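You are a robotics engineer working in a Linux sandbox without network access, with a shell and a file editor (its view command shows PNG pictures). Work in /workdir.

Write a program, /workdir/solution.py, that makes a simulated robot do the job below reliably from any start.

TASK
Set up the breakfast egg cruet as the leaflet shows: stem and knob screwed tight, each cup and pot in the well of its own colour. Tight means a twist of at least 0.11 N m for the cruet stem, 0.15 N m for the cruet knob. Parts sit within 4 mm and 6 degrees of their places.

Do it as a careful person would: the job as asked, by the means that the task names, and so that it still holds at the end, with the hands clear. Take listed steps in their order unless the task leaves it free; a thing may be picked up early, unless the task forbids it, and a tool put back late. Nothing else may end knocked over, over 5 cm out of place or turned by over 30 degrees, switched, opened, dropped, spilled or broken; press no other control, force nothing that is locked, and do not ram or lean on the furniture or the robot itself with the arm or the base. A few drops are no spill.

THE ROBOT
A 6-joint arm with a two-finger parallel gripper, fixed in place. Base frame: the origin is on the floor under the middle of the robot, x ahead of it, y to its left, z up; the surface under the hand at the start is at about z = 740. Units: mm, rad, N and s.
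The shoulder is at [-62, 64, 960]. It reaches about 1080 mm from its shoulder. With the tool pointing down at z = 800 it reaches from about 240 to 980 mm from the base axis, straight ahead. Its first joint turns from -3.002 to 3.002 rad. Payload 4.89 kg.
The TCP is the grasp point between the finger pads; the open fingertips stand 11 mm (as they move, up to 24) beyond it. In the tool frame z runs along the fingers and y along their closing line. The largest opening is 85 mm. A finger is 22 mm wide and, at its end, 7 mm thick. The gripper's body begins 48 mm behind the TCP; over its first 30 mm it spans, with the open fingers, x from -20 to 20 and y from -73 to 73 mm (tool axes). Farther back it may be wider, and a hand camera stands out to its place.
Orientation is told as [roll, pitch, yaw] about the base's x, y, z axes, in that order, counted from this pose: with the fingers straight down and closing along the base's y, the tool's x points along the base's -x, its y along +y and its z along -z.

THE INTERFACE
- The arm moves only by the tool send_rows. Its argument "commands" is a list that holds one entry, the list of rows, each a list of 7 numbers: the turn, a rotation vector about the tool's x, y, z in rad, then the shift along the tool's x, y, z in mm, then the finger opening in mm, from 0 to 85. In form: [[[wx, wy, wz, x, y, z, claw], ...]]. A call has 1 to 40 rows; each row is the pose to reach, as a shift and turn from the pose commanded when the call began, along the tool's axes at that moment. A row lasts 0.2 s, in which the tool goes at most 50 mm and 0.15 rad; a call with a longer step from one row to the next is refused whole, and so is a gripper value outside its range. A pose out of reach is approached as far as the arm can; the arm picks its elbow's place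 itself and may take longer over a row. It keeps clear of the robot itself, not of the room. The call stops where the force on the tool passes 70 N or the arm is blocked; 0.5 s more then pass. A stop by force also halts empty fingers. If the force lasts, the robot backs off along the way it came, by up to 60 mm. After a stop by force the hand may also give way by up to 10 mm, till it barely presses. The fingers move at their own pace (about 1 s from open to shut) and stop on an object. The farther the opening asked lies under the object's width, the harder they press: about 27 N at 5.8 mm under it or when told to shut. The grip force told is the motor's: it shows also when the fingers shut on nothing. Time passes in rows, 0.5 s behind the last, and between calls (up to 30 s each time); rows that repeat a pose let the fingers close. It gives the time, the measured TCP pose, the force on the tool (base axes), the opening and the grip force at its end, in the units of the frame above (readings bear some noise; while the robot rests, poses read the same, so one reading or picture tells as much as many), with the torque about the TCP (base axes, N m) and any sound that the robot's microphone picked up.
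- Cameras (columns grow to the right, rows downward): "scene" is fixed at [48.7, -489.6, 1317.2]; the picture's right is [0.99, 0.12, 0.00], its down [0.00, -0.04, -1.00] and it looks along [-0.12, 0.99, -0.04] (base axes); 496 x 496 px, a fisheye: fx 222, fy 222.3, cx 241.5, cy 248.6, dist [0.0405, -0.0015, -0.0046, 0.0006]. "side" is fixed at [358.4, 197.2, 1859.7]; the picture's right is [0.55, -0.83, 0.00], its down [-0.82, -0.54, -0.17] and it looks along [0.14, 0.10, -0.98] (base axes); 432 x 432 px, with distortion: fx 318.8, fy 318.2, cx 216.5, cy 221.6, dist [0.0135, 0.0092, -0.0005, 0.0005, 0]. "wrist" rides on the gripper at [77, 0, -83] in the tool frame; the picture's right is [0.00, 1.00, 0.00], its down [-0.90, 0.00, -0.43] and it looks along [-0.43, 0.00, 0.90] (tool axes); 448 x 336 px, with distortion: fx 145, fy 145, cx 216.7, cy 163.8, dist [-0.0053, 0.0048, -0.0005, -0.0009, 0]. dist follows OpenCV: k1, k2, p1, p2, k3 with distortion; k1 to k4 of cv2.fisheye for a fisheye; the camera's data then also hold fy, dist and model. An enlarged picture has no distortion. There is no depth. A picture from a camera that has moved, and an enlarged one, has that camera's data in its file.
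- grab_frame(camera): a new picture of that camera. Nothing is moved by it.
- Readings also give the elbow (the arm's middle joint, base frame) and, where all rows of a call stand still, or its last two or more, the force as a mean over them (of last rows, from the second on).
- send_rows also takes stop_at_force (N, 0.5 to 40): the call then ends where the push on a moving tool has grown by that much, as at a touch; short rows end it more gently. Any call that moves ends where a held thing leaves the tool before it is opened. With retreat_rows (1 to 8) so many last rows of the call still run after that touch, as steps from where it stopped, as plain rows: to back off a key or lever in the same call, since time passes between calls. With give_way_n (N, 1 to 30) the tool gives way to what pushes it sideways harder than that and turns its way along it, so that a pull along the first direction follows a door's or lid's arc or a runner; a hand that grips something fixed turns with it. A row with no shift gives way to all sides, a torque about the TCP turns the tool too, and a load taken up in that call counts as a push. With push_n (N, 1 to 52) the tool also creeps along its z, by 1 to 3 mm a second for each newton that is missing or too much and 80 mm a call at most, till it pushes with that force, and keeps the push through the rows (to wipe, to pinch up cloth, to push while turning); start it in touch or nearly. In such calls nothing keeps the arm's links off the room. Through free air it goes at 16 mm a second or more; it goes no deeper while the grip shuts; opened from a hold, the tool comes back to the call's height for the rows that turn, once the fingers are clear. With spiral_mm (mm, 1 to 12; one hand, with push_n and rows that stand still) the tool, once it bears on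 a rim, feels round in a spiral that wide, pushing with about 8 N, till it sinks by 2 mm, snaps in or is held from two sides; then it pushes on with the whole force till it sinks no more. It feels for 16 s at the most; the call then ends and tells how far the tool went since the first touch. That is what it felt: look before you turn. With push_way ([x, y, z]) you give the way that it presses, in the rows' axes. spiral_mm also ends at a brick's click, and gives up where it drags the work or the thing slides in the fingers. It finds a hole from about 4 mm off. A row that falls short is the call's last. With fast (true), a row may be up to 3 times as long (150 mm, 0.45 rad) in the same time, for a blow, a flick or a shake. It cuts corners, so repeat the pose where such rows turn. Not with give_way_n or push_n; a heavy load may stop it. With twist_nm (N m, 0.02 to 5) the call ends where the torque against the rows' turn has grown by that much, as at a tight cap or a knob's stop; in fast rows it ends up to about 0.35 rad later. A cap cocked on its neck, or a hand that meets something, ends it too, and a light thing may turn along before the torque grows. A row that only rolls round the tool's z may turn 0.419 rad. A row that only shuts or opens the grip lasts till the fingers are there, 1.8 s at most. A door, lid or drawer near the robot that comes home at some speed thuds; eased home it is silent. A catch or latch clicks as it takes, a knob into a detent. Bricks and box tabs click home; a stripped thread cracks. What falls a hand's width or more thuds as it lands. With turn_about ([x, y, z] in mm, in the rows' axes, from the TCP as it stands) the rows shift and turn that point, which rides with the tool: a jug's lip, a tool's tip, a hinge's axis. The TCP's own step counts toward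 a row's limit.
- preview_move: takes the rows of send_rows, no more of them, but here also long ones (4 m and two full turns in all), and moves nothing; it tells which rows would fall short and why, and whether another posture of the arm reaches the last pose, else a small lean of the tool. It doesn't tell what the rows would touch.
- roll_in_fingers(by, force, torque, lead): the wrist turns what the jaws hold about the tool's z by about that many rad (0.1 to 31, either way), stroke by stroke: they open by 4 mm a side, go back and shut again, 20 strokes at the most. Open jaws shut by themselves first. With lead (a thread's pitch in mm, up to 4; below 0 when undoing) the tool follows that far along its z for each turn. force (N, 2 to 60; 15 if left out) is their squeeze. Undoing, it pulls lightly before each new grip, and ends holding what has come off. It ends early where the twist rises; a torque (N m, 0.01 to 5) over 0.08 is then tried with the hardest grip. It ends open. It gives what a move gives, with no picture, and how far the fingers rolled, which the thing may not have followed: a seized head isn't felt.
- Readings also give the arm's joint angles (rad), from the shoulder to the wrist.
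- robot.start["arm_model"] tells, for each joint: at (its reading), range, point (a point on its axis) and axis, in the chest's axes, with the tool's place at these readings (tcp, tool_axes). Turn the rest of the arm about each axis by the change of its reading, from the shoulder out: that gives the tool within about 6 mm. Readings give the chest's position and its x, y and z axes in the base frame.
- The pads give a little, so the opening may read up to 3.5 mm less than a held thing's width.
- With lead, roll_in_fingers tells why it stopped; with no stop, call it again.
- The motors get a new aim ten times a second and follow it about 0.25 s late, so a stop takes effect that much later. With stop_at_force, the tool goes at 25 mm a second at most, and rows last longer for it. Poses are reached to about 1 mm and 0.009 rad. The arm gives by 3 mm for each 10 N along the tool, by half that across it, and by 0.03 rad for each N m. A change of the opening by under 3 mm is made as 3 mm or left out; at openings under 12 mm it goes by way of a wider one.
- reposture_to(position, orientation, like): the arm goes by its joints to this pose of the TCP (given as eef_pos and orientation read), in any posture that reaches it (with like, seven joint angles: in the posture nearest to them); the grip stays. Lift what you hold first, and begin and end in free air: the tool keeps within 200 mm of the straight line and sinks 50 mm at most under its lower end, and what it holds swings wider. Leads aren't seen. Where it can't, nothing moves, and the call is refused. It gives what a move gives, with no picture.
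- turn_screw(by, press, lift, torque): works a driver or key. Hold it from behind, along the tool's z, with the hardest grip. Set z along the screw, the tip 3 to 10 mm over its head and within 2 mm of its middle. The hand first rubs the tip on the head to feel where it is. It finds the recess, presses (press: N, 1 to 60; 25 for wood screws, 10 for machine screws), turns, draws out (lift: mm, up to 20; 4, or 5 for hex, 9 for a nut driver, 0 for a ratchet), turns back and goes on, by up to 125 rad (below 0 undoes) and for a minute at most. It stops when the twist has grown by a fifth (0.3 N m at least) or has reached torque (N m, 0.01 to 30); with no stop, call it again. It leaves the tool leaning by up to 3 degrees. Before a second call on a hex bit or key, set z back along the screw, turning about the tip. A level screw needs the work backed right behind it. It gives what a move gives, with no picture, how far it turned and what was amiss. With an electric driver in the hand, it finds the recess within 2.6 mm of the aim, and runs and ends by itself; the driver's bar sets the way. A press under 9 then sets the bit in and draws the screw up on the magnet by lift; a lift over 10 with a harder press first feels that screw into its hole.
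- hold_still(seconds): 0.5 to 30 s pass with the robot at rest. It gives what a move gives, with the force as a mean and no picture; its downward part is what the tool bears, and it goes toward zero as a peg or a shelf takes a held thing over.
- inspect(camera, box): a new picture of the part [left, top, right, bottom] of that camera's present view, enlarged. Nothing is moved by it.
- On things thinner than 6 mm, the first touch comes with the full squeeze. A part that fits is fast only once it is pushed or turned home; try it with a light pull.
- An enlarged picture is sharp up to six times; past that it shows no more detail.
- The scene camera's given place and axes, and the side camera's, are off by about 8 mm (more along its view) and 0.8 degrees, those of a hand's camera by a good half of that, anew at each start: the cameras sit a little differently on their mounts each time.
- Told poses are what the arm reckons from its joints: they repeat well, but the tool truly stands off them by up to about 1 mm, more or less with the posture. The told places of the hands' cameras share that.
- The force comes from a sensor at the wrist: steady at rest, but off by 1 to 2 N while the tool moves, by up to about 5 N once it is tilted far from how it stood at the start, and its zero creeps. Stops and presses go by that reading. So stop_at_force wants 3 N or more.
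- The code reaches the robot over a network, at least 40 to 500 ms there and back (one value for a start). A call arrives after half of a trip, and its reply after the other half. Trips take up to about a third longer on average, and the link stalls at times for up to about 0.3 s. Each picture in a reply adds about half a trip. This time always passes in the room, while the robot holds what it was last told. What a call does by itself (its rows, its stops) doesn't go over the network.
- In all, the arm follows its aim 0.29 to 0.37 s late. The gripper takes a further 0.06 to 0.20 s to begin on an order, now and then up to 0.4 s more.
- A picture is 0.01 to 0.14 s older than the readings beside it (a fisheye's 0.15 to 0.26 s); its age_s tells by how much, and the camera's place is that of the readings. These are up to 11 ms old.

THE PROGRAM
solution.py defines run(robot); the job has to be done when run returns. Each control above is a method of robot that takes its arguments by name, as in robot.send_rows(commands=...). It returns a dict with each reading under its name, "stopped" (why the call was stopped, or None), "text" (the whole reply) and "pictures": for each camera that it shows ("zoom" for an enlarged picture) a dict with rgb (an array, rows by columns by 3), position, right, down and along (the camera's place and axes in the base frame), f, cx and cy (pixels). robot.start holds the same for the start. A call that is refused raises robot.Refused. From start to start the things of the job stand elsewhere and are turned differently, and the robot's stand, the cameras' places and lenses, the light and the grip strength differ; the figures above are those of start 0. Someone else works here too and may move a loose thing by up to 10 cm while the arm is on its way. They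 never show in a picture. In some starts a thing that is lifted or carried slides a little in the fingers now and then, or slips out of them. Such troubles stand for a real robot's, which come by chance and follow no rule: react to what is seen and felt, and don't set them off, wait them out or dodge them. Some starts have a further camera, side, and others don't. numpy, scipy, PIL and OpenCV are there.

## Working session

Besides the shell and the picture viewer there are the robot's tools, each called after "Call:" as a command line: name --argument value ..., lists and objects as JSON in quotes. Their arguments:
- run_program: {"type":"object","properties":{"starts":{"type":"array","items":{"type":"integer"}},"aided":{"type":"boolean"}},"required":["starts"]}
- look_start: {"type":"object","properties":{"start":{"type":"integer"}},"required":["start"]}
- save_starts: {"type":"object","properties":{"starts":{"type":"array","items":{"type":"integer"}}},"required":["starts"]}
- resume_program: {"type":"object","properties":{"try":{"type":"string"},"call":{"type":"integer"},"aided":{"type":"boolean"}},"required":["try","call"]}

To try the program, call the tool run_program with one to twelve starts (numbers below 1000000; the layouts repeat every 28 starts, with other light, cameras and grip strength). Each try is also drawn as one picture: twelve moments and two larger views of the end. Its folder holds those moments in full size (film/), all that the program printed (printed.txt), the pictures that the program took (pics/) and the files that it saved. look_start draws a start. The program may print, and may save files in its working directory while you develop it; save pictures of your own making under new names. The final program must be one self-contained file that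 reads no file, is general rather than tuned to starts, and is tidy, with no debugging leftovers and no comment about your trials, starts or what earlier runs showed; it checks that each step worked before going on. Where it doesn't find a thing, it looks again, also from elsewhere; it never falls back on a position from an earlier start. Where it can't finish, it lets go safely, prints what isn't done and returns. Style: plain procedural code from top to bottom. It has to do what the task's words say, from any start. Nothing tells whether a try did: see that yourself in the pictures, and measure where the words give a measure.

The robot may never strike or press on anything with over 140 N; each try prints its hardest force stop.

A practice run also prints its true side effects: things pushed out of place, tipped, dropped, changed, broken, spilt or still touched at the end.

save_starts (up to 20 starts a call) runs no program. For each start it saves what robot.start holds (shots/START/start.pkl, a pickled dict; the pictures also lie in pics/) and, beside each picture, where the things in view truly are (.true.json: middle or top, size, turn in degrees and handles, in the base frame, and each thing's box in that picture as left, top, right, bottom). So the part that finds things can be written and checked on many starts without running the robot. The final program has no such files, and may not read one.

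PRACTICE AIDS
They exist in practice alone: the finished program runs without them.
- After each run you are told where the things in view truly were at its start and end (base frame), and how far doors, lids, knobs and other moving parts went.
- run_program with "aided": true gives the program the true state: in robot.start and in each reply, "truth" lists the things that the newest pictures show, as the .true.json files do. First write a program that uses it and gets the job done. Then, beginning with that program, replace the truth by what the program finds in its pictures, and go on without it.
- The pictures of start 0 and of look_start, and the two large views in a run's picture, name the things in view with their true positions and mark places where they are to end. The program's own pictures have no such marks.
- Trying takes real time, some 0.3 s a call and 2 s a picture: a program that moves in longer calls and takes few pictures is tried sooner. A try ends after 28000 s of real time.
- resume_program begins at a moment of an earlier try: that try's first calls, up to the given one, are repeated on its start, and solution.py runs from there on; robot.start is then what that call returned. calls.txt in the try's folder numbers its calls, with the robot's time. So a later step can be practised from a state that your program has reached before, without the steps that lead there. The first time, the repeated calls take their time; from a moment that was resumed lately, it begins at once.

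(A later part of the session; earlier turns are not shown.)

```bash
cd /workdir && wc -l src/*.py && cat src/e_task.py
```

```text
  104 src/a_head.py
  309 src/b_vision.py
  290 src/c_arm.py
  296 src/d_scene.py
  753 src/e_task.py
 1752 total


# ---------------------------------------------------------------- where parts belong
# A berth names a kind of part, the thing that it rests on (support), its place on that (seat), its tilt there,
# and the two heights of SEATS. Each part carries its own final berth.

def assign_seats(job):
    stem, ring = job.parts[:2]
    cups = [part for part in job.parts if part.kind == "cup"]
    for part in job.parts:
        (part.entry, part.rest), part.tilt = SEATS[part.kind], 0.0
        if part.kind == "stem":
            part.support, part.seat = job.base, (0, 0, DECK)
        elif part.kind == "ring":
            part.support, part.seat = stem, (0, 0, 90)
        elif part.kind == "knob":
            part.support, part.seat = ring, (0, 0, 20)
        elif part.kind in ("cup", "pot"):
            part.support, part.seat = job.base, (*job.wells[part.colour], WELL_FLOOR)
        elif part.kind == "egg":
            part.support, part.seat = cups.pop(), (0, 0, 26.5)
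        else:
            part.support, part.seat = ring, None


def assign_holes(job):
    """Shares out the ring's holes so that the hand can bring each spoon to its own."""
    spoons, seats = job.parts[-4:], [(*hole, -62) for hole in RING_HOLES]
    merit = np.zeros((4, 4))
    for (i, spoon), (k, seat) in product(enumerate(spoons), enumerate(seats)):
        spoon.seat = seat
        merit[i, k] = max(-99, choose_grip(job, spoon)[1].max())
    for spoon, k in zip(spoons, max(permutations(range(4)), key=lambda order: merit[range(4), order].sum())):
        spoon.seat = seats[k]


def site_of(job, berth):
    """A part as it stands in the berth: square with the base, a spoon with its hollow side outward."""
    place, axes = on(berth.support, *berth.seat), job.base.axes
    if berth.kind == "spoon":
        quarters = np.round(bearing((place - berth.support.place) @ axes) / (np.pi / 2))
        axes = turn((quarters + 1) * np.pi / 2 * UP) @ axes
    return thing_at(berth.kind, place, axes)


def empty_spot(job, part):
    """A new place on the table for a part, within easy reach and with much room round it."""
    hull = cv2.convexHull(job.footprints)
    places = table_places(job.base.place, 400, 15)
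    places = places[[cv2.pointPolygonTest(hull, tuple(place[:2]), False) > 0 for place in places]]
    merit = np.minimum(room_at(places, others(job, part)), 120) - 0.02 * span(places, job.pose[:3])
    merit -= 30 * (span(places, job.pose[:3]) < 70) + 0.5 * np.maximum(np.abs(span(places, SHOULDER) - 680) - 110, 0)
    return places[merit.argmax()]


def spare_berth(job):
    """Where the held part can wait: in its hole of the rack or on an empty spot, lying if the hand cannot right it."""
    part, lean = job.held, upright_lean(job)
    tilt = np.sign(lean) * FALLEN[part.kind] * (abs(lean) > LEANS.max() + 0.03)
    if part.kind == "spoon" and not tilt:
        return Record(kind="spoon", support=job.rack, seat=part.home, tilt=0.0, entry=70, rest=max(8, 90 - part.grip.height))
    spot = thing_at("table", empty_spot(job, part))
    return Record(kind=part.kind, support=spot, seat=(0, 0, foot_height(part.kind, tilt)), tilt=tilt, entry=8, rest=0)


def title(part):
    return f"{part.colour} {part.kind}" if part.kind in ("cup", "pot") else part.kind


# ---------------------------------------------------------------- planning grips

def round_yaws(site, first, step):
    """Yaws all round from the first, wound so that the wrist can take them at the site."""
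    middle = bearing(site.place - SHOULDER) - np.arcsin(min(1.0, 134 / span(site.place, SHOULDER)))
    return middle + wrap(first + np.arange(0, YAWS, step) * 2 * np.pi / YAWS - middle)


def grips_at(site, grip):
    """The poses, by lean and yaw, that hold a part at the site; for a tilted one the first yaw is that of its tilt."""
    yaw, lean = np.meshgrid(round_yaws(site, bearing(site.axes[:, 2 if tilt_of(site) > UPRIGHT else 1]), 1), LEANS)
    poses = np.dstack([np.zeros(yaw.shape + (3,)), yaw, lean])
    pad = np.dstack([np.clip(20 * lean, -7, 7) * site.axes[2, 2], 0 * lean, 0 * lean + fingertip(grip.width) - 5])
    return shifted(poses, on(site, 0, 0, grip.height) - (tool_axes(poses) @ pad[..., None])[..., 0])


def merits(job, poses, opening, spare, lift, under=False):
    """How good the poses are to come to and to rise from: mostly the room (mm) round the hand."""
    flat = poses.reshape(-1, 5)
    stops = [backed(flat, 75), backed(flat, 35), flat, shifted(flat, lift * UP)]
    possible = np.all([posture(stop).possible for stop in stops], axis=0)
    room = np.min([clearance(job, stop[possible], opening, spare, under=under and k > 0) for k, stop in enumerate(stops)], axis=0)
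    merit = np.full(len(flat), -np.inf)
    merit[possible] = np.minimum(room, 9) + 5 * np.minimum(room - 2, 0)
    merit -= np.maximum(7 * flat[:, 4], -12 * flat[:, 4]) + 0.2 * np.abs(posture(flat).wound)
    return merit.reshape(poses.shape[:-1])


def lift_of(part):
    """How far a part has to rise to be clear of what it stands on or in."""
    return part.entry + 15 if part.place[2] > TABLE + 6 else 25


def opening_for(part):
    """The opening to come over a part with; a fallen one often lies close beside something."""
    return part.grip.width + (11.0 if part.fallen else 18.0)


def is_makeshift(part):
    return part.grip not in (GRIPS[part.kind][0], HANDLE)


def rate_grips(job, part):
    """The poses to take the part in with its grip, and how good each is for taking it and for what is to follow."""
    width, grips = part.grip.width, grips_at(part, part.grip)
    rise = np.zeros(grips.shape[:2])
    if part.fallen or part.kind == "egg" or part.kind == "spoon" and part.stand is not job.rack:
        rise = np.clip(2.8 - clearance(job, grips.reshape(-1, 5), width, [part], under=True), 0, 8).reshape(rise.shape)
    grips = shifted(grips, rise[..., None] * UP)
    merit = merits(job, grips, opening_for(part), [part], lift_of(part), part.astray) - 0.5 * rise
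    for failed in part.failed:
        merit -= 5 * (np.abs(wrap(grips[..., 3] - failed[3], np.pi)) < 0.4) * (span(grips, failed) < 40)
    if part.fallen:
        tilt, ways = tilt_of(part), heading(np.arange(YAWS) * 2 * np.pi / YAWS - np.radians(part.grip.skew))
        righted = np.abs(wrap(LEANS[:, None] + np.arctan2(np.sin(tilt) * ways[:, 0], np.cos(tilt))))
        if not is_makeshift(part):
            merit += (18 * (righted <= LEANS.max()) + 12 * (1 - righted / np.pi)) * (merit > -15)
        merit[:, np.abs(np.sin(tilt) * ways[:, 1]) > 0.12] = -np.inf
        return grips.reshape(-1, 5), merit.ravel()
    if part.kind == "spoon":
        merit[:, np.arange(YAWS) % (YAWS // 2) != YAWS // 4] = -np.inf
        merit[LEANS < 0] -= 6
    merit[np.abs(LEANS) > MOST_LEAN.get(part.kind, 1)] -= 4
    if part.kind not in THREADED:
        step = YAW_STEPS.get(part.kind, 1)
        spare = [part] + [part.support] * (part.kind == "egg")
        later = merits(job, shifted(grips_at(site_of(job, part), part.grip), part.rest * UP), width + 10, spare, part.entry + HOVER)
        if part.kind == "spoon":  # It can also be hung back, turned, and taken afresh.
            later = np.maximum(later, -18)
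        merit += np.tile(later.reshape(len(LEANS), -1, step).max(1), YAWS // step)
    return grips.reshape(-1, 5), merit.ravel()


def choose_grip(job, part):
    """Gives the part the grip that suits how it lies; returns the poses for that and their merits."""
    options = []
    for grip in [grip for grip in GRIPS[part.kind] if grip is not BOWL] if part.fallen else GRIPS[part.kind][:1]:
        part.grip = grip
        options.append((grip, *rate_grips(job, part)))
    part.grip, poses, merit = max(options, key=lambda option: option[2].max())
    return poses, merit


def in_the_way(job, part):
    """The cup, pot or egg to set aside because it hems in a part that has gone astray, or None."""
    if not part.astray or choose_grip(job, part)[1].max() > -12:
        return None
    spine = np.linspace(part.place, on(part, 0, 0, PROFILES[part.kind][-1][1]), 8)
    free = [other for other in others(job, part, *[other.stand for other in job.parts]) if other.kind in ("cup", "pot", "egg")]
    nearest = min(free, key=lambda other: room_at(spine, [other]).min(), default=None)
    return nearest if nearest and room_at(spine, [nearest]).min() < 55 else None


def best_pose(job, poses, merit, stay):
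    """The pose of most merit; once the hand is there, small gains are not worth a turn."""
    best = np.argmax(merit - stay * np.minimum(1.5, 20 * np.abs(poses[:, 3:] - job.pose[3:]).sum(1)))
    note("best", merit[best], poses[best])
    if merit[best] < -25:
        raise Stuck("the hand has no room there")
    return poses[best]


def upright_lean(job):
    """The hand's lean at which the held part stands upright."""
    return np.arctan2(-job.hold.axes[0, 2], -job.hold.axes[2, 2])


def carrying_poses(job, place, yaws, lean):
    """The poses, one for each yaw, that have the held part's foot at the place."""
    poses = np.c_[np.zeros((len(yaws), 3)), yaws, np.full(len(yaws), lean)]
    return shifted(poses, place - tool_axes(poses) @ job.hold.place)


def plan_seating(job, berth, stay):
    """The best pose that has the held part in the berth."""
    part, site, lean = job.held, site_of(job, berth), upright_lean(job) - berth.tilt
    if berth is part and part.kind in YAW_STEPS:
        twist = bearing(tool_axes(np.r_[0, 0, 0, 0, lean]) @ job.hold.axes[:, 0])
        yaws = round_yaws(site, bearing(site.axes[:, 0]) - twist, YAW_STEPS[part.kind])
    else:
        yaws = round_yaws(site, job.pose[3], 1)
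    poses = carrying_poses(job, site.place, yaws, lean)
    if berth.tilt:
        poses[:, :2] = site.place[:2]
    spare = [berth.support] * (part.kind == "egg")
    merit = merits(job, shifted(poses, berth.rest * UP), part.grip.width + 10, spare, berth.entry + HOVER)
    if berth is part and part.kind in THREADED:
        merit -= 2 * posture(poses).wound
    if berth.support is job.rack:
        merit += 5 * tool_axes(poses) @ job.hold.axes[:, 0] @ job.rack.axes[:, 0]
    if berth.tilt:  # A part that lies with its top towards the robot is the easiest to right.
        merit -= 5 * tool_axes(poses) @ job.hold.axes[:, 2] @ unit(site.place - SHOULDER)
    return best_pose(job, poses, merit, stay)


# ---------------------------------------------------------------- looking closely

def portrait(job, part, margin):
    """An enlarged picture of a part."""
    radii, heights = np.array(PROFILES[part.kind]).T
    return close_up(job, [part.place, on(part, 0, 0, 116 if part.kind == "spoon" else heights.max())], radii.max() + margin)


def stations(job, place, back, height):
    """Takes the hand to three sides of a place in turn: so far back from it, and at least so high."""
    for yaw in bearing(place - SHOULDER) + np.array([1.6, 0, -1.9]):
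        poses = np.array([within_reach(np.r_[(place - back * heading(yaw))[:2], height + rise, yaw, 0], inward)
                          for rise, inward in ((0, 0), (30, 0), (60, 30), (110, 70), (200, 150))])
        travel(job, poses[np.minimum(clearance(job, poses, 40, loaded=True), 30).argmax()])
        if not job.held and job.opening < 85:
            set_opening(job, 85)
        yield


def fit_holes(job, view, ring, width):
    """The ring, turned by up to the width and shifted so that its four holes and its rim lie on the edges."""
    holes = search([view], "holes", ring.place[None], [ring.axes @ spin for spin in yaws(-width, width + 0.01, 0.02)], 1.5)
    return refine([view], holes, [1, 1, 0.3, 0, 0, 0.04], others(job, job.parts[1]), reach=2.0)


def confirm(job, part):
    """Looks at a part before it is taken and takes over its exact place; False if it is not there."""
    if part.stand is job.rack:
        check_board(job, job.rack)
    if part.kind == "spoon" and not part.fallen:
        return True
    view = portrait(job, part, 14)
    found = search([view], part.kind, grid(part.place, 9, 1), [part.axes], 1.5)
    found = refine([view], found, [2, 2, 0.3, 0, 0, 0.03 * part.fallen], others(job, part))
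    found.tint = colour_of([view], found)
    note("confirm", title(part), found, found.place - part.place, found.tint, view=view, thing=found)
    if found.score < 0.35:
        part.lost = True
        return False
    part.place, part.axes = found.place, fit_holes(job, view, found, 0.78).axes if part.kind == "ring" else found.axes
    if part.kind in ("cup", "pot") and not part.fallen:
        rivals = [other for other in job.parts if other.kind == part.kind and not other.done and not other.fallen]
        owner = max(rivals, key=lambda other: likeness(found, other) + 0.01 * (other is part))
        part.place, part.lost, owner.place, owner.lost = owner.place, owner.lost, part.place, part.lost
    return not part.lost


def hand_frame(job):
    """The tool's axes as they would be without its lean."""
    return tool_axes(np.r_[0, 0, 0, job.pose[3], 0])


def take_hold(job, part, seen):
    job.held, part.place, part.axes, part.stand = part, seen.place, seen.axes, None
    job.hold = Record(place=(seen.place - job.pose[:3]) @ job.axes, axes=job.axes.T @ seen.axes, loose=is_makeshift(part))


def check_hold(job):
    """Measures whether the held part has slid down between the pads, and how a spoon hangs."""
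    part, frame = job.held, hand_frame(job)
    if part.grip is BOWL and job.pose[4] < -0.04:
        return  # The camera looks along the spoon, whose bowl then hides its handle.
    view = portrait(job, part, 16)
    spread = np.array([1, 1, 0, 0.015, 0.02, 0] if part.kind == "spoon" else [0, 0.3, 0, 0, 0, 0])
    fits = [refine([view], part, spread, frame=frame, reach=2.5)]
    for slide in range(0, 25, 3):
        lower_down = thing_at(part.kind, part.place - slide * UP, part.axes)
        fits.append(refine([view], lower_down, spread + [0, 0, 1.5, 0, 0, 0], frame=frame, reach=2.5))
        fits[-1].score -= 0.06 + 0.003 * slide
    found = max(fits, key=lambda fit: fit.score)
    if part.place[2] - found.place[2] < 2.0:
        found = fits[0]
    note("hold", title(part), job.gap, *[f"{f.score:.2f} {np.round((f.place - part.place) @ frame, 1)}" for f in (fits[0], max(fits[1:], key=lambda fit: fit.score))], "SLID" * (found is not fits[0]), view=view, thing=found)
    take_hold(job, part, found)


def move_along(job, thing, seen):
    """Takes over a thing's newly seen place, for it and for all that stands on it."""
    spin = seen.axes @ thing.axes.T
    for part in job.parts:
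        if part.stand is thing:
            move_along(job, part, thing_at(part.kind, seen.place + spin @ (part.place - thing.place), spin @ part.axes))
    thing.place, thing.axes = seen.place, seen.axes


def check_board(job, board):
    """Measures where the base or the rack is now, and searches for it if it has been moved."""
< truncated lines 299-420 >
...s[1], thing=offers[0])
        for found in offers[:4]:
            if found.score > 0.3 and span(np.array(tried), middle_of(found)).min() > 30:
                tried.append(spot_of(found))
                yield tried[-1]


def relocate(job, part):
    """Finds a lost part and takes over its pose; it may turn out to be in its seat."""
    best, part.stand = thing_at(part.kind, part.place), None
    may_stay = part.kind not in THREADED and not (part.kind == "spoon" and part.astray)
    for count, spot in enumerate(haunts(job, part)):
        for _ in range(2):
            views = [close_up(job, [spot, spot + 130 * UP], 80) for _ in stations(job, spot, 50, 915)]
            if may_stay and span(spot, site_of(job, part).place) < 50 and shows_seated(job, part, views):
                count_seated(job, part)
                return
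            found = look_closely(job, part, spot, views)
            note("close", title(part), found, np.degrees(tilt_of(found)), view=views[0], thing=found)
            note("close2", title(part), view=views[1], thing=found)
            note("close3", title(part), view=views[2], thing=found)
            if found.score < 0.4 or found.score > 0.75 or span(spot_of(found), spot) < 40:
                break
            spot = spot_of(found)
        best = max(best, found, key=lambda fit: fit.score)
        if best.score > FOUND + max(0.0, 0.12 - 0.04 * count):
            break
    if best.score < FOUND:
        part.tries += 5
        raise Stuck("it was not found")
    if in_seat(job, part, best) and part.kind in ("cup", "pot", "egg"):
        count_seated(job, part)
        return
    part.place, part.axes, part.lost, part.astray = best.place, best.axes, False, True
    part.fallen = tilt_of(best) > (0.4 if part.kind == "spoon" else UPRIGHT)
    if not part.fallen:
        height = GRIPS[part.kind][0].height
        part.place, part.axes = on(best, 0, 0, height) - height * UP, upright(best.axes)
        for level in TABLE + np.array([0, WELL_FLOOR, DECK]) if part.kind != "spoon" else []:
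            if abs(part.place[2] - level) < 3.5:
                part.place[2] = level
        if part.kind == "spoon" and span(part.place, on(job.rack, *part.home)) < 5:
            part.stand = job.rack


# ---------------------------------------------------------------- picking and placing

def near(job, pose, shift, angle):
    return np.linalg.norm(job.pose[:3] - pose[:3]) < shift and np.abs(job.pose[3:] - pose[3:]).max() < angle


def withdraw(job):
    follow(job, [*line(job.pose, backed(job.pose, 75)), backed(job.pose, 75), backed(job.pose, 75)])


def let_go(job, part):
    """Opens the fingers and draws back; a spoon turns as it slides down, so it is squared once more by its bowl."""
    again, job.held = job.held and part.grip is BOWL, None
    opening = min(85, max(job.gap, part.grip.width) + 10)
    for step in [opening, 0, opening] if again else [opening]:
        set_opening(job, step)
    withdraw(job)


def approach(job, part):
    """Brings the open hand over the part and finds it there; returns the pose to take it in, or None."""
    grip = best_pose(job, *choose_grip(job, part), False)
    for _ in range(4):
        job.opening = opening_for(part)
        travel(job, backed(grip, 75))
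        if not confirm(job, part):
            break
        grip = best_pose(job, *choose_grip(job, part), True)
        if near(job, backed(grip, 75), 15, 0.2):
            job.opening = opening_for(part)
            return grip
    return None


def close_on(job, part, grip):
    """Feels its way to the pose and shuts the fingers there; True if they then hold something as wide as the part."""
    follow(job, [*line(job.pose, backed(grip, 45)), backed(grip, 45)])
    settle(job, backed(grip, 45))
    touched = feel(job, grip, 5.0)
    if touched and not near(job, grip, 3, 0.1):
        note("touched on the way", title(part), job.pose - grip, job.stopped)
        return False
    settle(job, shifted(job.pose, UP) if touched else grip)
    set_opening(job, part.grip.width - EGG_SQUEEZE if part.kind == "egg" else 0)
    note("closed", title(part), part.grip, job.gap, job.pose - grip, job.force, touched)
    narrowest = job.opening + 1.5 if is_makeshift(part) else part.grip.width - 3
    return narrowest < job.gap < part.grip.width + 3


def draw_out(job):
    """Takes the held part out from under the ring or the rack, where a fallen one may have come to lie."""
    steps = grid(np.zeros(3), 90, 10)
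    ends = shifted(np.tile(job.pose, (len(steps), 1)), steps)
    room = np.minimum(clearance(job, ends, job.opening, loaded=True),
                      clearance(job, shifted(ends, -steps / 2), job.opening, loaded=True, under=True))
    end = ends[np.argmax(np.minimum(room, 3) - 0.02 * span(ends, job.pose))]
    note("draw out", end - job.pose, room.max())
    if span(end, job.pose) > 1:
        feel(job, end, 3.0, 6.0)


def pick(job, part):
    """Takes the part and lifts it clear; False if it has to be tried again."""
    grip = approach(job, part)
    if grip is None:
        return False
    job.handled, part.done = True, False
    if close_on(job, part, grip):
        off_centre = job.axes[:, 1] * ((on(part, 0, 0, part.grip.height) - job.pose[:3]) @ job.axes[:, 1])
        take_hold(job, part, thing_at(part.kind, part.place - off_centre, part.axes))
        if part.kind != "spoon" and not part.fallen:
            view = portrait(job, part, 10)
            found = refine([view], part, [1.5, 0.2, 0, 0, 0, 0], frame=hand_frame(job), reach=3.5)
            note("taken", title(part), found, (found.place - part.place) @ hand_frame(job), view=view, thing=found)
            take_hold(job, part, found)
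        grip = job.pose
        if not feel(job, shifted(grip, lift_of(part) * UP), 5.0, 12.0) or "force" not in str(job.stopped):
            draw_out(job)
            part.astray = False
            return True
        settle(job, grip)
    note("BAD GRIP", title(part), job.gap, job.stopped)
    part.lost, part.failed = True, part.failed + [grip]
    if job.opening < part.grip.width:
        let_go(job, part)
    else:
        withdraw(job)
    return False


def lower(job, pose, berth):
    """Lowers the held part until it touches or is down; returns how high over the pose it then is."""
    hangs = berth.kind == "spoon" and not berth.tilt
    axis, entry, rest = job.held.axes[:, 2] if hangs else UP, berth.entry, berth.rest
    if not feel(job, shifted(pose, (entry + 7) * UP), 4.0):
        settle(job, shifted(pose, (entry + 7) * UP))
        marks = [(entry - 3, 1.3), (rest + 3, 4.0)] * (entry > rest + 10) + [(rest if hangs else rest - 10, 1.3)]
        for height, step in marks:
            if feel(job, shifted(pose, entry * UP + (height - entry) * axis), step):
                break
    return job.pose[2] - pose[2]


def bring(job, berth):
    """Carries the held part into a berth; True once it rests there."""
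    pose, misses = plan_seating(job, berth, False), 0
    for _ in range(12):
        travel(job, shifted(pose, (berth.entry + HOVER) * UP))
        check_hold(job)
        check_berth(job, berth)
        pose = plan_seating(job, berth, True)
        if not near(job, shifted(pose, (job.pose[2] - pose[2]) * UP), 6, 0.06):
            continue
        if misses > 1:
            pose = shifted(pose, 0.9 * np.sqrt(misses) * heading(2.4 * misses))
        height = lower(job, pose, berth)
        note("lowered", title(job.held), height, job.pose - pose, job.force, job.gap)
        if berth is job.held and berth.kind in THREADED and height < berth.entry + 8:
            if height > berth.rest + 1.2:
                read(job, job.robot.send_rows(commands=[[[0.0] * 7] * 2], push_n=4, spiral_mm=3))
                note("spiral", job.pose - pose, job.force, job.stopped)
            return True
        if height < max(berth.rest + min(4, (berth.entry - berth.rest) / 2), berth.entry - (18 if berth.kind == "ring" else 25)) or berth.support.kind == "table":
            if berth.support.kind == "cup":
                follow(job, [shifted(job.pose, 2.5 * UP)] * 2)  # Else the fingers drag the cup's rim as they open.
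            return True
        misses += 1
        follow(job, line(job.pose, shifted(job.pose, (pose[2] + berth.entry + HOVER - job.pose[2]) * UP), 10.0))
    return False


def let_down(job):
    """Lowers the held part till it touches something and lets go; it then has to be found again."""
    part = job.held
    feel(job, np.r_[job.pose[:2], TABLE + 27, job.pose[3:]], 3.0)
    part.lost = True
    let_go(job, part)


def put_down(job):
    """Sets the held part aside: into a spare berth or, if it is not held squarely, on an empty spot as it hangs."""
    part = job.held
    if job.hold.loose:
        spot = empty_spot(job, part) + (70 + job.pose[2] - part.place[2]) * UP
        travel(job, within_reach(np.r_[spot, bearing(spot - SHOULDER), job.pose[4]]))
        let_down(job)
    elif bring(job, berth := spare_berth(job)):
        let_go(job, part)
        part.lost = part.fallen or part.kind == "spoon"
        if not part.lost:
            part.place, part.axes = berth.support.place, upright(part.axes)


def free_hand(job):
    """Puts down what the hand holds: aside if that can be done, else where it is."""
    for way in (put_down, put_down, let_down, let_down):
        try:
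            if job.held:
                way(job)
        except (Stuck, job.robot.Refused) as trouble:
            print(f"Trouble putting a part down: {trouble}.")
            note("STUCK", "putting down", trouble)


# ---------------------------------------------------------------- screwing

def start_thread(job):
    """Gives the held part most of a turn under a light push; True if its thread then holds against a light pull."""
    angles = np.linspace(0, 2.9 - posture(job.pose).wound, 45)
    poses = carrying_poses(job, job.held.place, job.pose[3] - angles, job.pose[4])
    follow(job, shifted(poses, -(0.8 + angles[:, None] / (2 * np.pi)) * UP))
    note("turned", job.force, job.pose, job.stopped)
    start = job.pose
    read(job, job.robot.hold_still(seconds=0.5))
    caught = feel(job, shifted(start, 5 * UP), 0.8)
    note("pulled", caught, job.force, job.pose - start)
    settle(job, start if caught else shifted(start, 20 * UP))
    return caught


def tighten(job, part):
    """Turns the part with the full grip until it resists with its twist; False if it did not within a stroke."""
    if posture(job.pose).wound > 1.2:
        follow(job, line(job.pose, job.pose + [0, 0, 0, 2, 0]))
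    set_opening(job, 0)
    rows = [[0.0, 0.0, 0.03 * k, 0.0, 0.0, 0.0, 0.0] for k in range(1, 41)]
    read(job, job.robot.send_rows(commands=[rows], twist_nm=TWIST))
    note("tighten", title(part), job.force, job.gap, job.stopped)
    tight = "torque" in str(job.stopped) and abs(job.gap - part.grip.width) < 4
    set_opening(job, part.grip.width + 10)
    return tight


def screw(job, part):
    """Screws the held part, which rests on its stud, home and tight; False if its thread does not catch."""
    if not start_thread(job):
        return False
    job.held, part.slack, part.fixed, part.support.fixed = None, True, True, True
    slid = job.pose[2] - grips_at(site_of(job, part), part.grip)[0, 0, 2] - 4
    if slid > 3:
        set_opening(job, part.grip.width + 10)
        settle(job, shifted(job.pose, -slid * UP))
    for _ in range(4):
        read(job, job.robot.roll_in_fingers(by=31, force=15, torque=0.06, lead=1.0))
        note("rolled", title(part), job.pose, job.force, job.stopped)
        if job.stopped:
            break
    job.opening, firm = part.grip.width + 10.0, 0
    for _ in range(10):
        firm = firm + 1 if tighten(job, part) else 0
        if firm == 2:
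            part.slack = False
            break
    withdraw(job)
    return True


# ---------------------------------------------------------------- the job

def is_supported(job, part):
    return part.support is job.base or part.support.done or part.support.fixed


def install(job, part):
    """Makes one attempt to put a part into its seat, from wherever it is."""
    if part.seat is None:
        assign_holes(job)
    if part.lost:
        relocate(job, part)
    if part.done:
        return
    if neighbour := in_the_way(job, part):
        note("making room", title(neighbour))
        pick(job, neighbour)
        return
    if not pick(job, part):
        return
    fit_to_seat = is_supported(job, part) and not part.fallen and abs(upright_lean(job)) <= MOST_LEAN.get(part.kind, 1)
    if not fit_to_seat or not bring(job, part) or part.kind in THREADED and not screw(job, part):
        return
    if job.held:
        let_go(job, part)
    if part.fixed or shows_seated(job, part, [portrait(job, site_of(job, part), 12)]):
        count_seated(job, part)
    else:
        part.lost = True


def next_part(job):
    """A part that has gone astray, else the first in the leaflet's order that is to do and has something to rest on."""
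    for part in sorted(job.parts, key=lambda part: not part.astray):
        if (part.astray or is_supported(job, part)) and not part.done and not part.fixed and part.tries < TRIES:
            return part
    return None


def assemble(job):
    """Installs part after part; the cruet is looked over after any trouble and at the end."""
    while part := next_part(job):
        part.tries += 1
        troubled = False
        try:
            install(job, part)
        except (Stuck, job.robot.Refused) as trouble:
            print(f"Trouble with the {title(part)}: {trouble}.")
            note("STUCK", title(part), trouble)
            part.tries, troubled = part.tries + 1, True
        free_hand(job)
        if job.handled and (troubled or not next_part(job)):
            review(job)


def new_job(robot):
    job = Record(robot=robot, parts=[], things=[], wells={}, held=None, handled=False, opening=85.0,
                 aim=thing_at("aim", SHOULDER), correction=np.zeros(6))
    for kind, colour in PARTS:
        job.parts.append(Record(kind=kind, colour=colour, grip=GRIPS[kind][0], place=SHOULDER, axes=LEVEL, score=0.0, stand=None,
                                lost=True, astray=False, fallen=False, done=False, fixed=False, slack=False, tries=0, failed=[]))
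    read(job, robot.start)
    job.lens = lens_of(job, robot.start["pictures"]["wrist"])
    return job


def run(robot):
    job = new_job(robot)
    try:
        survey(job)
        note("things", *job.things)
        assign_seats(job)
        assemble(job)
        travel(job, within_reach(np.r_[job.pose[:2], 1100, job.pose[3], 0], 150))
    except (Stuck, robot.Refused) as trouble:
        print(f"Stopped: {trouble}.")
        note("STOPPED", trouble)
    missing = [title(part) + " not tight" * part.slack for part in job.parts if part.slack or not part.done]
    print("Not done: " + ", ".join(missing) + "." if missing else "The cruet is set up.")
```

```bash
cd /workdir && cat src/d_scene.py
```

```text
# ---------------------------------------------------------------- finding things

def rate(views, kind, places, turns, blur, best_of, offset=np.zeros(3)):
    """For each turn and place: the mean match of the thing's outline in the views that show it best.

    The offset leads from a place to the thing's origin, in the thing's own frame.
    """
    best = np.zeros((best_of + 1, len(turns), len(places)), np.float32)
    for view in views:
        edges = edge_map(view, blur)
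        for k, axes in enumerate(turns):
            scores, shares = match(view, edges, kind, places + axes @ offset, axes)
            best[0, k] = scores * np.minimum(1, shares / 0.7)
        best.sort(axis=0)
    return best[1:].mean(0)


def busy(views, places, within):
    """The places that have a clear edge nearby in most of the views that show them."""
    votes, count = np.zeros(len(places)), np.zeros(len(places))
    for view in views:
        edges = edge_map(view, 1.0)
        gaps = cv2.distanceTransform((np.hypot(edges[..., 0], edges[..., 1]) < 0.8).astype(np.uint8), cv2.DIST_L2, 3)
        shown = shows(view, places)
        count += shown
        votes += shown & (sample(gaps, project(view, places)) * ((places - view.eye) @ view.axes[:, 2]) < within * view.f)
    return places[votes > 0.7 * count] if (votes > 0.7 * count).any() else places


def yaws(start, stop, step):
    return [turn(angle * UP) for angle in np.arange(start, stop, step)]


def search(views, kind, places, turns, blur=1.0, best_of=1, offset=np.zeros(3)):
    """The thing at the best of these places and turns."""
    scores = rate(views, kind, places, turns, blur, best_of, offset)
    k, i = np.unravel_index(scores.argmax(), scores.shape)
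    thing = thing_at(kind, places[i] + turns[k] @ offset, turns[k])
    thing.score = scores[k, i]
    return thing


def halved(view):
    return Record(**{**vars(view), "rgb": cv2.pyrDown(view.rgb), "free": cv2.pyrDown(view.free),
                     "f": view.f / 2, "centre": view.centre / 2})


def find_board(views, kind, places, turns, best_of):
    """A large thing that stands on the table: searched roughly, then finely, then fitted."""
    thing = search([halved(view) for view in views], kind, busy(views, places, 40 if kind != "rack" else 20), turns, 1.3, best_of)
    yaw = bearing(thing.axes[:, 0])
    thing = search(views, kind, grid(thing.place, 16, 2), yaws(yaw - 0.08, yaw + 0.09, 0.016), 1.2, best_of)
    return refine(views, thing, [4, 4, 0, 0, 0, 0.03])


def calibrate(views, base):
    """The hand camera's true mounting, from the painted wells as they show in views from many poses."""
    outline = outline_of("wells", None, 4.0)
    seen = []
    for view in views:
        sight = unit(view.eye - base.place)
        places = np.vstack([grid(base.place + depth * sight, 26, 2) for depth in range(-30, 31, 5)])
        wells = search([view], "wells", places, [base.axes], 2.0)
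        for spread in ([4, 4, 4, 0, 0, 0.02], [2, 2, 4, 0.02, 0.02, 0.02]):
            wells = refine([view], wells, spread)
        points = wells.place + outline[:, :3] @ wells.axes.T
        uv, normals = flatten(view, points, outline[:, 3:] @ wells.axes.T)
        offsets, weights = nearest_edges(view, uv, normals, 2.0)
        seen.append((view, uv + offsets[:, None] * normals, normals, weights * shows(view, points)))

    def misfit(x):
        points = base.place + [x[6], x[7], 0] + outline[:, :3] @ (turn(x[8] * UP) @ base.axes).T
        misses = [((project(mount(view, x[:6]), points) - edges) * normals).sum(1) * weights
                  for view, edges, normals, weights in seen]
        return np.concatenate(misses + [x[:3] / 8, x[3:6] / 0.016])

    x = np.zeros(9)
    for width in (5.0, 0.5):
        x = least_squares(misfit, x, loss="cauchy", f_scale=width, x_scale=[1, 1, 1, .01, .01, .01, 1, 1, .01]).x
    fitted = thing_at("base", base.place + [x[6], x[7], 0], turn(x[8] * UP) @ base.axes)
    return x[:6], fitted, np.median(np.abs(misfit(x)))


def colour_at(view, points):
    """Brightness against the whole picture, then red and blue against green."""
    red, green, blue = np.log(np.median(sample(view.rgb, project(view, points)), axis=0) + 8.0)
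    tint = np.array([red - green, blue - green])
    brightness = (red + green + blue) / 3 - np.log(np.median(view.rgb[::4, ::4]) + 8.0)
    return np.r_[0.4 * brightness, tint / np.hypot(0.8, np.linalg.norm(tint))]


def colour_of(views, part):
    """The part's colour in the views that show most of its side."""
    radii, heights = np.array(PROFILES[part.kind][1:-1], float).T
    low, high, share = SKINS[part.kind]
    levels = np.linspace(low, high, 6)[:, None, None]
    out = heading(np.linspace(0, 2 * np.pi, 24, endpoint=False))
    skin = (np.interp(levels, heights, radii) * share * out + levels * UP).reshape(-1, 3)
    colours = []
    for view in sorted(views, key=lambda view: abs(unit(view.eye - part.place) @ part.axes[:, 2])):
        facing = np.cos(bearing(skin) - bearing((view.eye - part.place) @ part.axes)) > 0.5
        points = part.place + skin[facing] @ part.axes.T
        if shows(view, points).mean() > 0.6:
            colours.append(colour_at(view, points[shows(view, points)]))
    return np.median(colours[:5], axis=0) if colours else np.full(3, 9.0)


def candidates(views, kind, places, count):
    """The most likely things of a kind that stand at these places, fitted and with their colours."""
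    scores, found = rate(views, kind, places, [LEVEL], 1.0, min(3, len(views)))[0], []
    while len(found) < count and len(places) and scores.max() > 0.1:
        thing = refine(views, thing_at(kind, places[scores.argmax()]), [3, 3, 0, 0, 0, 0])
        thing.score, thing.tint = (thing.score + scores.max()) / 2, colour_of(views, thing)
        found.append(thing)
        scores[span(places, places[scores.argmax()]) < 20] = -1
    return found


def likeness(candidate, part, slack=0.15):
    """A candidate's score, less what its colour differs from the part's; steel mirrors its surroundings."""
    slack = 0.4 if part.colour == "steel" else slack
    return candidate.score - 0.8 * max(0.0, np.linalg.norm(candidate.tint - COLOURS[part.colour]) - slack)


def identify(job, views, places):
    """Finds the parts that stand at these places, the clearest first."""
    places = busy(views, places[room_at(places, others(job)) > 5], 25)
    offers = []
    for kind in sorted({part.kind for part in job.parts if part.lost}):
        wanted = [part for part in job.parts if part.kind == kind]
        offers += [(likeness(found, part), found, part)
                   for found in candidates(views, kind, places, len(wanted) + 6) for part in wanted]
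    for merit, found, part in sorted(offers, key=lambda offer: -offer[0]):
        if merit > 0.35 and part.lost and room_at(found.place, others(job)) > max(PROFILES[part.kind])[0] - 4:
            part.place, part.axes, part.lost = found.place, found.axes, False


def is_possible(job, part, found):
    """Whether the part can be in this pose: not sunk into the table or the base, nor where another part is."""
    points = (found.place + rims_of(found.kind) @ found.axes.T - job.base.place) @ job.base.axes
    in_well = np.min([span(points, np.r_[well, 0]) for well in CUP_WELLS + POT_WELLS], axis=0) < 26
    floor = np.where(in_well, WELL_FLOOR, DECK) * (distance_beside(points, 0, 0, 0, *BLOCKS["base"][0][1:4]) < -3)
    taken = [np.linalg.norm(middle_of(other) - middle_of(found)) < 18 for other in others(job, part) if other in job.parts]
    return (points[:, 2] > floor - 4).all() and not any(taken)


def fit_freely(job, views, part, guess):
    """A guess at the part's pose, searched round, fitted in all its freedoms and rated."""
    offset = -PROFILES[part.kind][-1][1] / 2 * UP
    nearby = np.vstack([grid(middle_of(guess) + rise * UP, 4, 2) for rise in range(-6, 7, 2)])
    tips = [guess.axes @ turn(tip / offset[2]) for tip in grid(np.zeros(3), 5, 2)]
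    found = search(views, part.kind, nearby, tips, 1.3, len(views), offset)
    if part.kind == "spoon":
        along = middle_of(found) + np.arange(-44, 45, 2)[:, None] * found.axes[:, 2]
        rolls = [found.axes @ flip @ roll for flip in (LEVEL, turn([np.pi, 0, 0])) for roll in yaws(0, 2 * np.pi, np.pi / 4)]
        found = search(views, part.kind, along, rolls, 1.3, len(views), offset)
    for reach in (5.0, 3.0):
        found = refine(views, found, [3, 3, 3, 0.1, 0.1, 0.1], others(job, part), reach=reach)
    found.tint = colour_of(views, found)
    shown = np.mean([share_shown(view, found, others(job, part)) for view in views])
    found.score = likeness(found, part, 0.27) * min(1.0, shown + 0.25) * is_possible(job, part, found)
    return found


def guess_poses(views, kind, places, tilt):
    """The likeliest poses of a part that rests with this tilt at the height of one of the places, its middle over it."""
    offset = -PROFILES[kind][-1][1] / 2 * UP
    middles = places + (foot_height(kind, tilt) - offset[2] * np.cos(tilt)) * UP
    step = 4 / max(-offset[2] * np.sin(tilt), 0.1)
    turns = [spin @ turn([0, tilt, 0]) @ turn(np.pi / 2 * UP) for spin in yaws(0, 2 * np.pi, step)]
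    scores = rate(views, kind, middles, turns, 1.0, len(views), offset)
    ways, guesses = np.array(turns)[:, :, 2], []
    for _ in range(8):
        k, i = np.unravel_index(scores.argmax(), scores.shape)
        guesses.append(thing_at(kind, middles[i] + turns[k] @ offset, turns[k]))
        guesses[-1].score = scores[k, i]
        scores[np.ix_(ways @ ways[k] > 0.6, span(places, places[i]) < 10)] = -1
    return guesses


def distinct(guesses, count):
    """The first guesses that differ clearly from each other in place or direction."""
    kept = []
    for guess in guesses:
        if not any(np.linalg.norm(middle_of(guess) - middle_of(other)) < 7 and guess.axes[:, 2] @ other.axes[:, 2] > 0.9
                   for other in kept):
            kept.append(guess)
    return kept[:count]


def without(view, things):
    """A copy of the view in which the edges of these things are masked."""
    free = view.free.copy()
    for thing in things:
        width = 1.6 * view.f / np.linalg.norm(thing.place - view.eye)
        for u, v in project(view, visible_outline(view, thing, things)[0]):
            cv2.circle(free, (round(u), round(v)), round(max(2, width)), 0, -1)
    return Record(**{**vars(view), "free": free})


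def mask(views, board):
    """Takes a board, and what lies behind it, out of the views."""
    for view in views:
        rows = outline_of(board.kind, (view.eye - board.place) @ board.axes, 10.0)
        blank(view, board.place + rows[:, :3] @ board.axes.T)


def table_places(centre, radius, step):
    """Places on the table round a centre, as far as the arm can get to them."""
    places = grid(np.r_[centre[:2], TABLE], radius, step)
    return places[np.abs(span(places, SHOULDER) - 730) < 420]


def station(job, azimuth, radius, lean):
    """Two pictures of the table from high above."""
    travel(job, within_reach(np.r_[(radius * heading(azimuth))[:2], 1150, azimuth, lean]))
    return [look(job, box) for box in ((0, 0, 250, 188), (198, 0, 448, 188))]


def overview(job, twist=0.0):
    """Pictures of the whole table; a twist takes them from other places."""
    stations = ((-0.55, 480, 0.15), (-0.55, 760, 0.2), (-0.2, 760, 0.2), (0.2, 760, 0.2), (0.55, 760, 0.2),
                (0.55, 480, 0.15), (0, 480, 0.25))
    azimuth = bearing(job.base.place) + twist
    return [view for side, radius, lean in stations for view in station(job, azimuth + side, radius - 150 * abs(twist), lean)]


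def find_base(job):
    """Finds the base, calibrates the hand camera on it and reads the colours of its wells."""
    start = bearing(job.pose[:3])
    for side in (0, -0.7, 0.7, 0, -1.4, 1.4):
        wide = station(job, np.clip(start + side, -1.5, 1.5), 480, 0.25)
        places = table_places(np.zeros(3), 950, 9)
        base = find_board(wide, "base", places[np.abs(bearing(places) - job.pose[3]) < 1.1], yaws(0, np.pi, 0.08), 1)
        if base.score < 0.5:
            continue
        job.things, views = [base], []
        for twist, height, left in ((0, 1000, 0), (0, 1040, 200), (1.6, 1000, 0), (1.6, 860, 0), (0, 860, 0),
                                    (-1.6, 860, 0), (-1.6, 1000, 0), (0, 1040, -200)):
            yaw = bearing(base.place) + twist
            travel(job, within_reach(np.r_[(base.place + turn(yaw * UP) @ [40, left, 0])[:2], height, yaw, 0]))
            views.append(look(job, (92 - 0.35 * left, 0, 342 - 0.35 * left, 188)))
        travel(job, within_reach(np.r_[job.pose[:2], 1150, job.pose[3:]]))
        correction, base, misfit = calibrate(views + [view for view in wide if shows(view, base.place)], base)
        base = refine([mount(view, correction) for view in views], base, [3, 3, 0, 0, 0, 0.03])
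        note("base", base, misfit, correction)
        if misfit < 0.4 and base.score > 0.7:
            job.correction, job.base, job.things = correction, base, [base]
            mount(job.lens, correction)
            for kind, wells in (("cup", CUP_WELLS), ("pot", POT_WELLS)):
                seen = [colour_at(views[0], circle(on(base, *well, WELL_FLOOR), 8, 3)[:, :3]) for well in wells]
                orders = permutations(colour for other, colour in PARTS if other == kind)
                order = min(orders, key=lambda order: np.square(np.subtract(seen, [COLOURS[c] for c in order])).sum())
                job.wells.update(zip(order, wells))
            return
    raise Stuck("the cruet base was not found")


def find_furniture(job, views):
    """Adds the leaflet, the spoon rack and the egg tray to the known things; False if one of them is unclear."""
    job.things, azimuth, places = [job.base], bearing(job.base.place), table_places(job.base.place, 620, 10)
    for kind, turns in (("leaflet", yaws(azimuth - 0.8, azimuth + 0.8, 0.05)), ("rack", yaws(0, np.pi, 0.1)),
                        ("tray", yaws(0, np.pi / 2, 0.13))):
        board = find_board(views, kind, places[room_at(places, job.things) > 20], turns, 3)
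        note("board", board)
        if board.score < 0.4:
            return False
        job.things.append(board)
        if kind != "tray":
            mask(views, board)
    job.leaflet, job.rack = job.things[1:3]
    if job.rack.axes[:, 1] @ (job.rack.place - SHOULDER) < 0:
        job.rack.axes = turn(np.pi * UP) @ job.rack.axes
    return True


def survey(job):
    """Finds everything on the table; a part that stays unseen is looked for again when its turn comes."""
    find_base(job)
    views = []
    for twist in (0.0, 0.2, -0.2):
        views += overview(job, twist)
        if find_furniture(job, views):
            break
    else:
        raise Stuck("the leaflet, the spoon rack or the egg tray was not found")
    job.things += job.parts
    for part in job.parts:
        part.place = job.base.place
    for spoon, hole in zip(job.parts[-4:], RACK_HOLES):
        spoon.home, spoon.stand, spoon.lost = (*hole, 14), job.rack, False
        spoon.place, spoon.axes = on(job.rack, *spoon.home), job.rack.axes
    identify(job, views, table_places(job.base.place, 750, 3))
    job.footprints = np.float32([thing.place[:2] for thing in job.things])
```

```bash
cd /workdir && sed -n 292,428p src/e_task.py
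```

```text
    view = look(job, (40, 0, 400, 270))
    found = refine([view], board, [1.5, 1.5, 0, 0, 0, 0.01], others(job))
    note("board", found, found.place - board.place, view=view, thing=found)
    if found.score < 0.45:
        views = [close_up(job, [board.place], 280) for _ in stations(job, board.place, -30, 1100)]
        yaw = bearing(board.axes[:, 0])
        found = find_board(views, board.kind, grid(board.place, 160, 8), yaws(yaw - 1.5, yaw + 1.5, 0.08), 3)
        note("board searched", found, found.place - board.place, view=views[1], thing=found)
        if found.score < 0.35:
            raise Stuck(f"the {board.kind} was not found")
    move_along(job, board, found)


def check_berth(job, berth):
    """Measures where the thing that a berth lies on is now."""
    support = berth.support
    if support.kind == "table":
        return
    if support is job.rack or berth.kind not in ("egg", "spoon"):
        check_board(job, job.rack if support is job.rack else job.base)
        return
    view = portrait(job, support, 6)
    if support.kind == "ring":
        narrow, wide = [fit_holes(job, view, support, width) for width in (0.06, 0.78)]
        found = wide if wide.score > narrow.score + 0.1 else narrow
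    else:
        found = refine([view], support, [1.5, 1.5, 0.2, 0, 0, 0], others(job, support))
    note("support", title(support), found, found.place - support.place, view=view, thing=found)
    if found.score < 0.25:
        raise Stuck(f"the {title(support)} is not where it was")
    move_along(job, support, found)


def in_seat(job, part, seen):
    return np.linalg.norm(middle_of(seen) - middle_of(site_of(job, part))) < 4.5 and tilt_of(seen) < UPRIGHT


def shows_seated(job, part, views):
    """Whether the views show the part in its seat; of a spoon only the head can be seen there."""
    site = site_of(job, part)
    site.kind = "head" if part.kind == "spoon" else part.kind
    found = refine(views, site, [1.5, 1.5, 1.5, 0.03, 0.03, 0], others(job, part))
    note("seated" if len(views) == 1 else "reviewed", title(part), found, found.place - site.place, np.degrees(tilt_of(found)), view=views[-1], thing=found)
    found.kind = part.kind
    if part.kind == "ring" and not part.fixed:
        twists = [bearing(fit_holes(job, view, found, 0.78).axes[:, 0] @ site.axes) for view in views]
        note("ring twists", np.degrees(wrap(np.array(twists), np.pi / 2)))
        found.score *= np.median(np.abs(wrap(np.array(twists), np.pi / 2))) < 0.05
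    return found.score > CLEARLY[part.kind] and in_seat(job, part, found)


def count_seated(job, part):
    site = site_of(job, part)
    part.place, part.axes, part.stand = site.place, site.axes, part.support
    part.done, part.lost, part.astray, part.fallen = True, False, False, False


def review(job):
    """Looks at the cruet from three sides; a loose part that no longer shows in its seat counts as lost."""
    views = {part: [] for part in job.parts if part.done or part.fixed}
    for _ in stations(job, job.base.place, 60, 1000):
        check_board(job, job.base)
        for part in views:
            views[part].append(portrait(job, part, 12))
    for part in views:
        part.done = shows_seated(job, part, views[part])
    for part in views:
        part.lost = not part.done and not part.fixed
    job.handled = False


# ---------------------------------------------------------------- finding a lost part

def likely_poses(job, views, part, centre, radius, postures):
    """The likeliest poses of a part round a place. A posture is a tilt, with the heights of what it may rest on."""
    known, places, guesses = others(job, part), grid(centre, radius, min(4, radius / 6)), []
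    rough, among = [halved(without(view, known)) for view in views], places[room_at(places, known) < 12]
    for tilt, heights in postures:
        guesses += guess_poses(rough, part.kind, np.vstack([places] + [among + height * UP for height in heights]), tilt)
    for guess in guesses:
        guess.tint = colour_of(views, guess)
    guesses.sort(key=lambda guess: -likeness(guess, part, 0.27) * is_possible(job, part, guess))
    site = site_of(job, part)
    seated = [thing_at(part.kind, site.place + rise * UP, site.axes) for rise in (0, 12) if span(site.place, centre) < radius]
    return sorted((fit_freely(job, views, part, guess) for guess in distinct(guesses, 14) + seated), key=lambda found: -found.score)


def find_hanging(job, views, spoon, foot):
    """The spoon as it would hang in a hole, turned and rated by how its head shows."""
    head = search(views, "head", foot[None], yaws(0, 2 * np.pi, 0.13), 1.3, len(views))
    head = refine(views, head, [1.5, 1.5, 1, 0.02, 0.02, 0.1], others(job, spoon))
    note("hanging", head, view=views[1], thing=head)
    head.kind, head.score = "spoon", head.score + 0.15
    return head


def look_closely(job, part, spot, views):
    """The best pose of a lost part in close views of a spot: it may stand, lie, lean or hang in a hole."""
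    postures = [(tilt, (10, 18, 27, 36, 46, 56, 84)) for tilt in (0, FALLEN[part.kind])]
    step = 0.14 if part.kind in ("spoon", "stem") else 0.28
    postures += [(tilt, (10, 18, 36)) for tilt in np.arange(step, 2.2 if step < 0.2 else np.pi, step)]
    found = likely_poses(job, views, part, spot, 60, postures)
    found += likely_poses(job, views, part, spot_of(found[0]), 10, postures)
    if part.kind == "spoon":
        feet = on(job.rack, *part.home), site_of(job, part).place
        found += [find_hanging(job, views, part, foot) for foot in feet if span(foot, spot) < 60]
    return max(found, key=lambda fit: fit.score)


def spot_of(part):
    return np.r_[middle_of(part)[:2], TABLE]


def haunts(job, part):
    """Spots where a lost part may be: where it was last, then whatever looks like it, ever farther from there."""
    tried = [spot_of(part)]
    yield tried[0]
    tiles = table_places(job.base.place, 640, 280)
    for centre in [tried[0], *sorted(tiles[room_at(tiles, [job.leaflet]) > 0], key=lambda tile: span(tile, tried[0]))]:
        views = [close_up(job, [centre], 200) for _ in stations(job, centre, -30, 1010)]
        offers = likely_poses(job, views, part, centre, 200, [(0, [DECK]), (FALLEN[part.kind], [DECK, 2 * DECK])])
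        note("wide", title(part), centre, *[(round(float(f.score), 2), middle_of(f).round()) for f in offers[:3]], view=views[1], thing=offers[0])
        for found in offers[:4]:
            if found.score > 0.3 and span(np.array(tried), middle_of(found)).min() > 30:
                tried.append(spot_of(found))
                yield tried[-1]


def relocate(job, part):
    """Finds a lost part and takes over its pose; it may turn out to be in its seat."""
    best, part.stand = thing_at(part.kind, part.place), None
    may_stay = part.kind not in THREADED and not (part.kind == "spoon" and part.astray)
    for count, spot in enumerate(haunts(job, part)):
        for _ in range(2):
            views = [close_up(job, [spot, spot + 130 * UP], 80) for _ in stations(job, spot, 50, 915)]
            if may_stay and span(spot, site_of(job, part).place) < 50 and shows_seated(job, part, views):
                count_seated(job, part)
```

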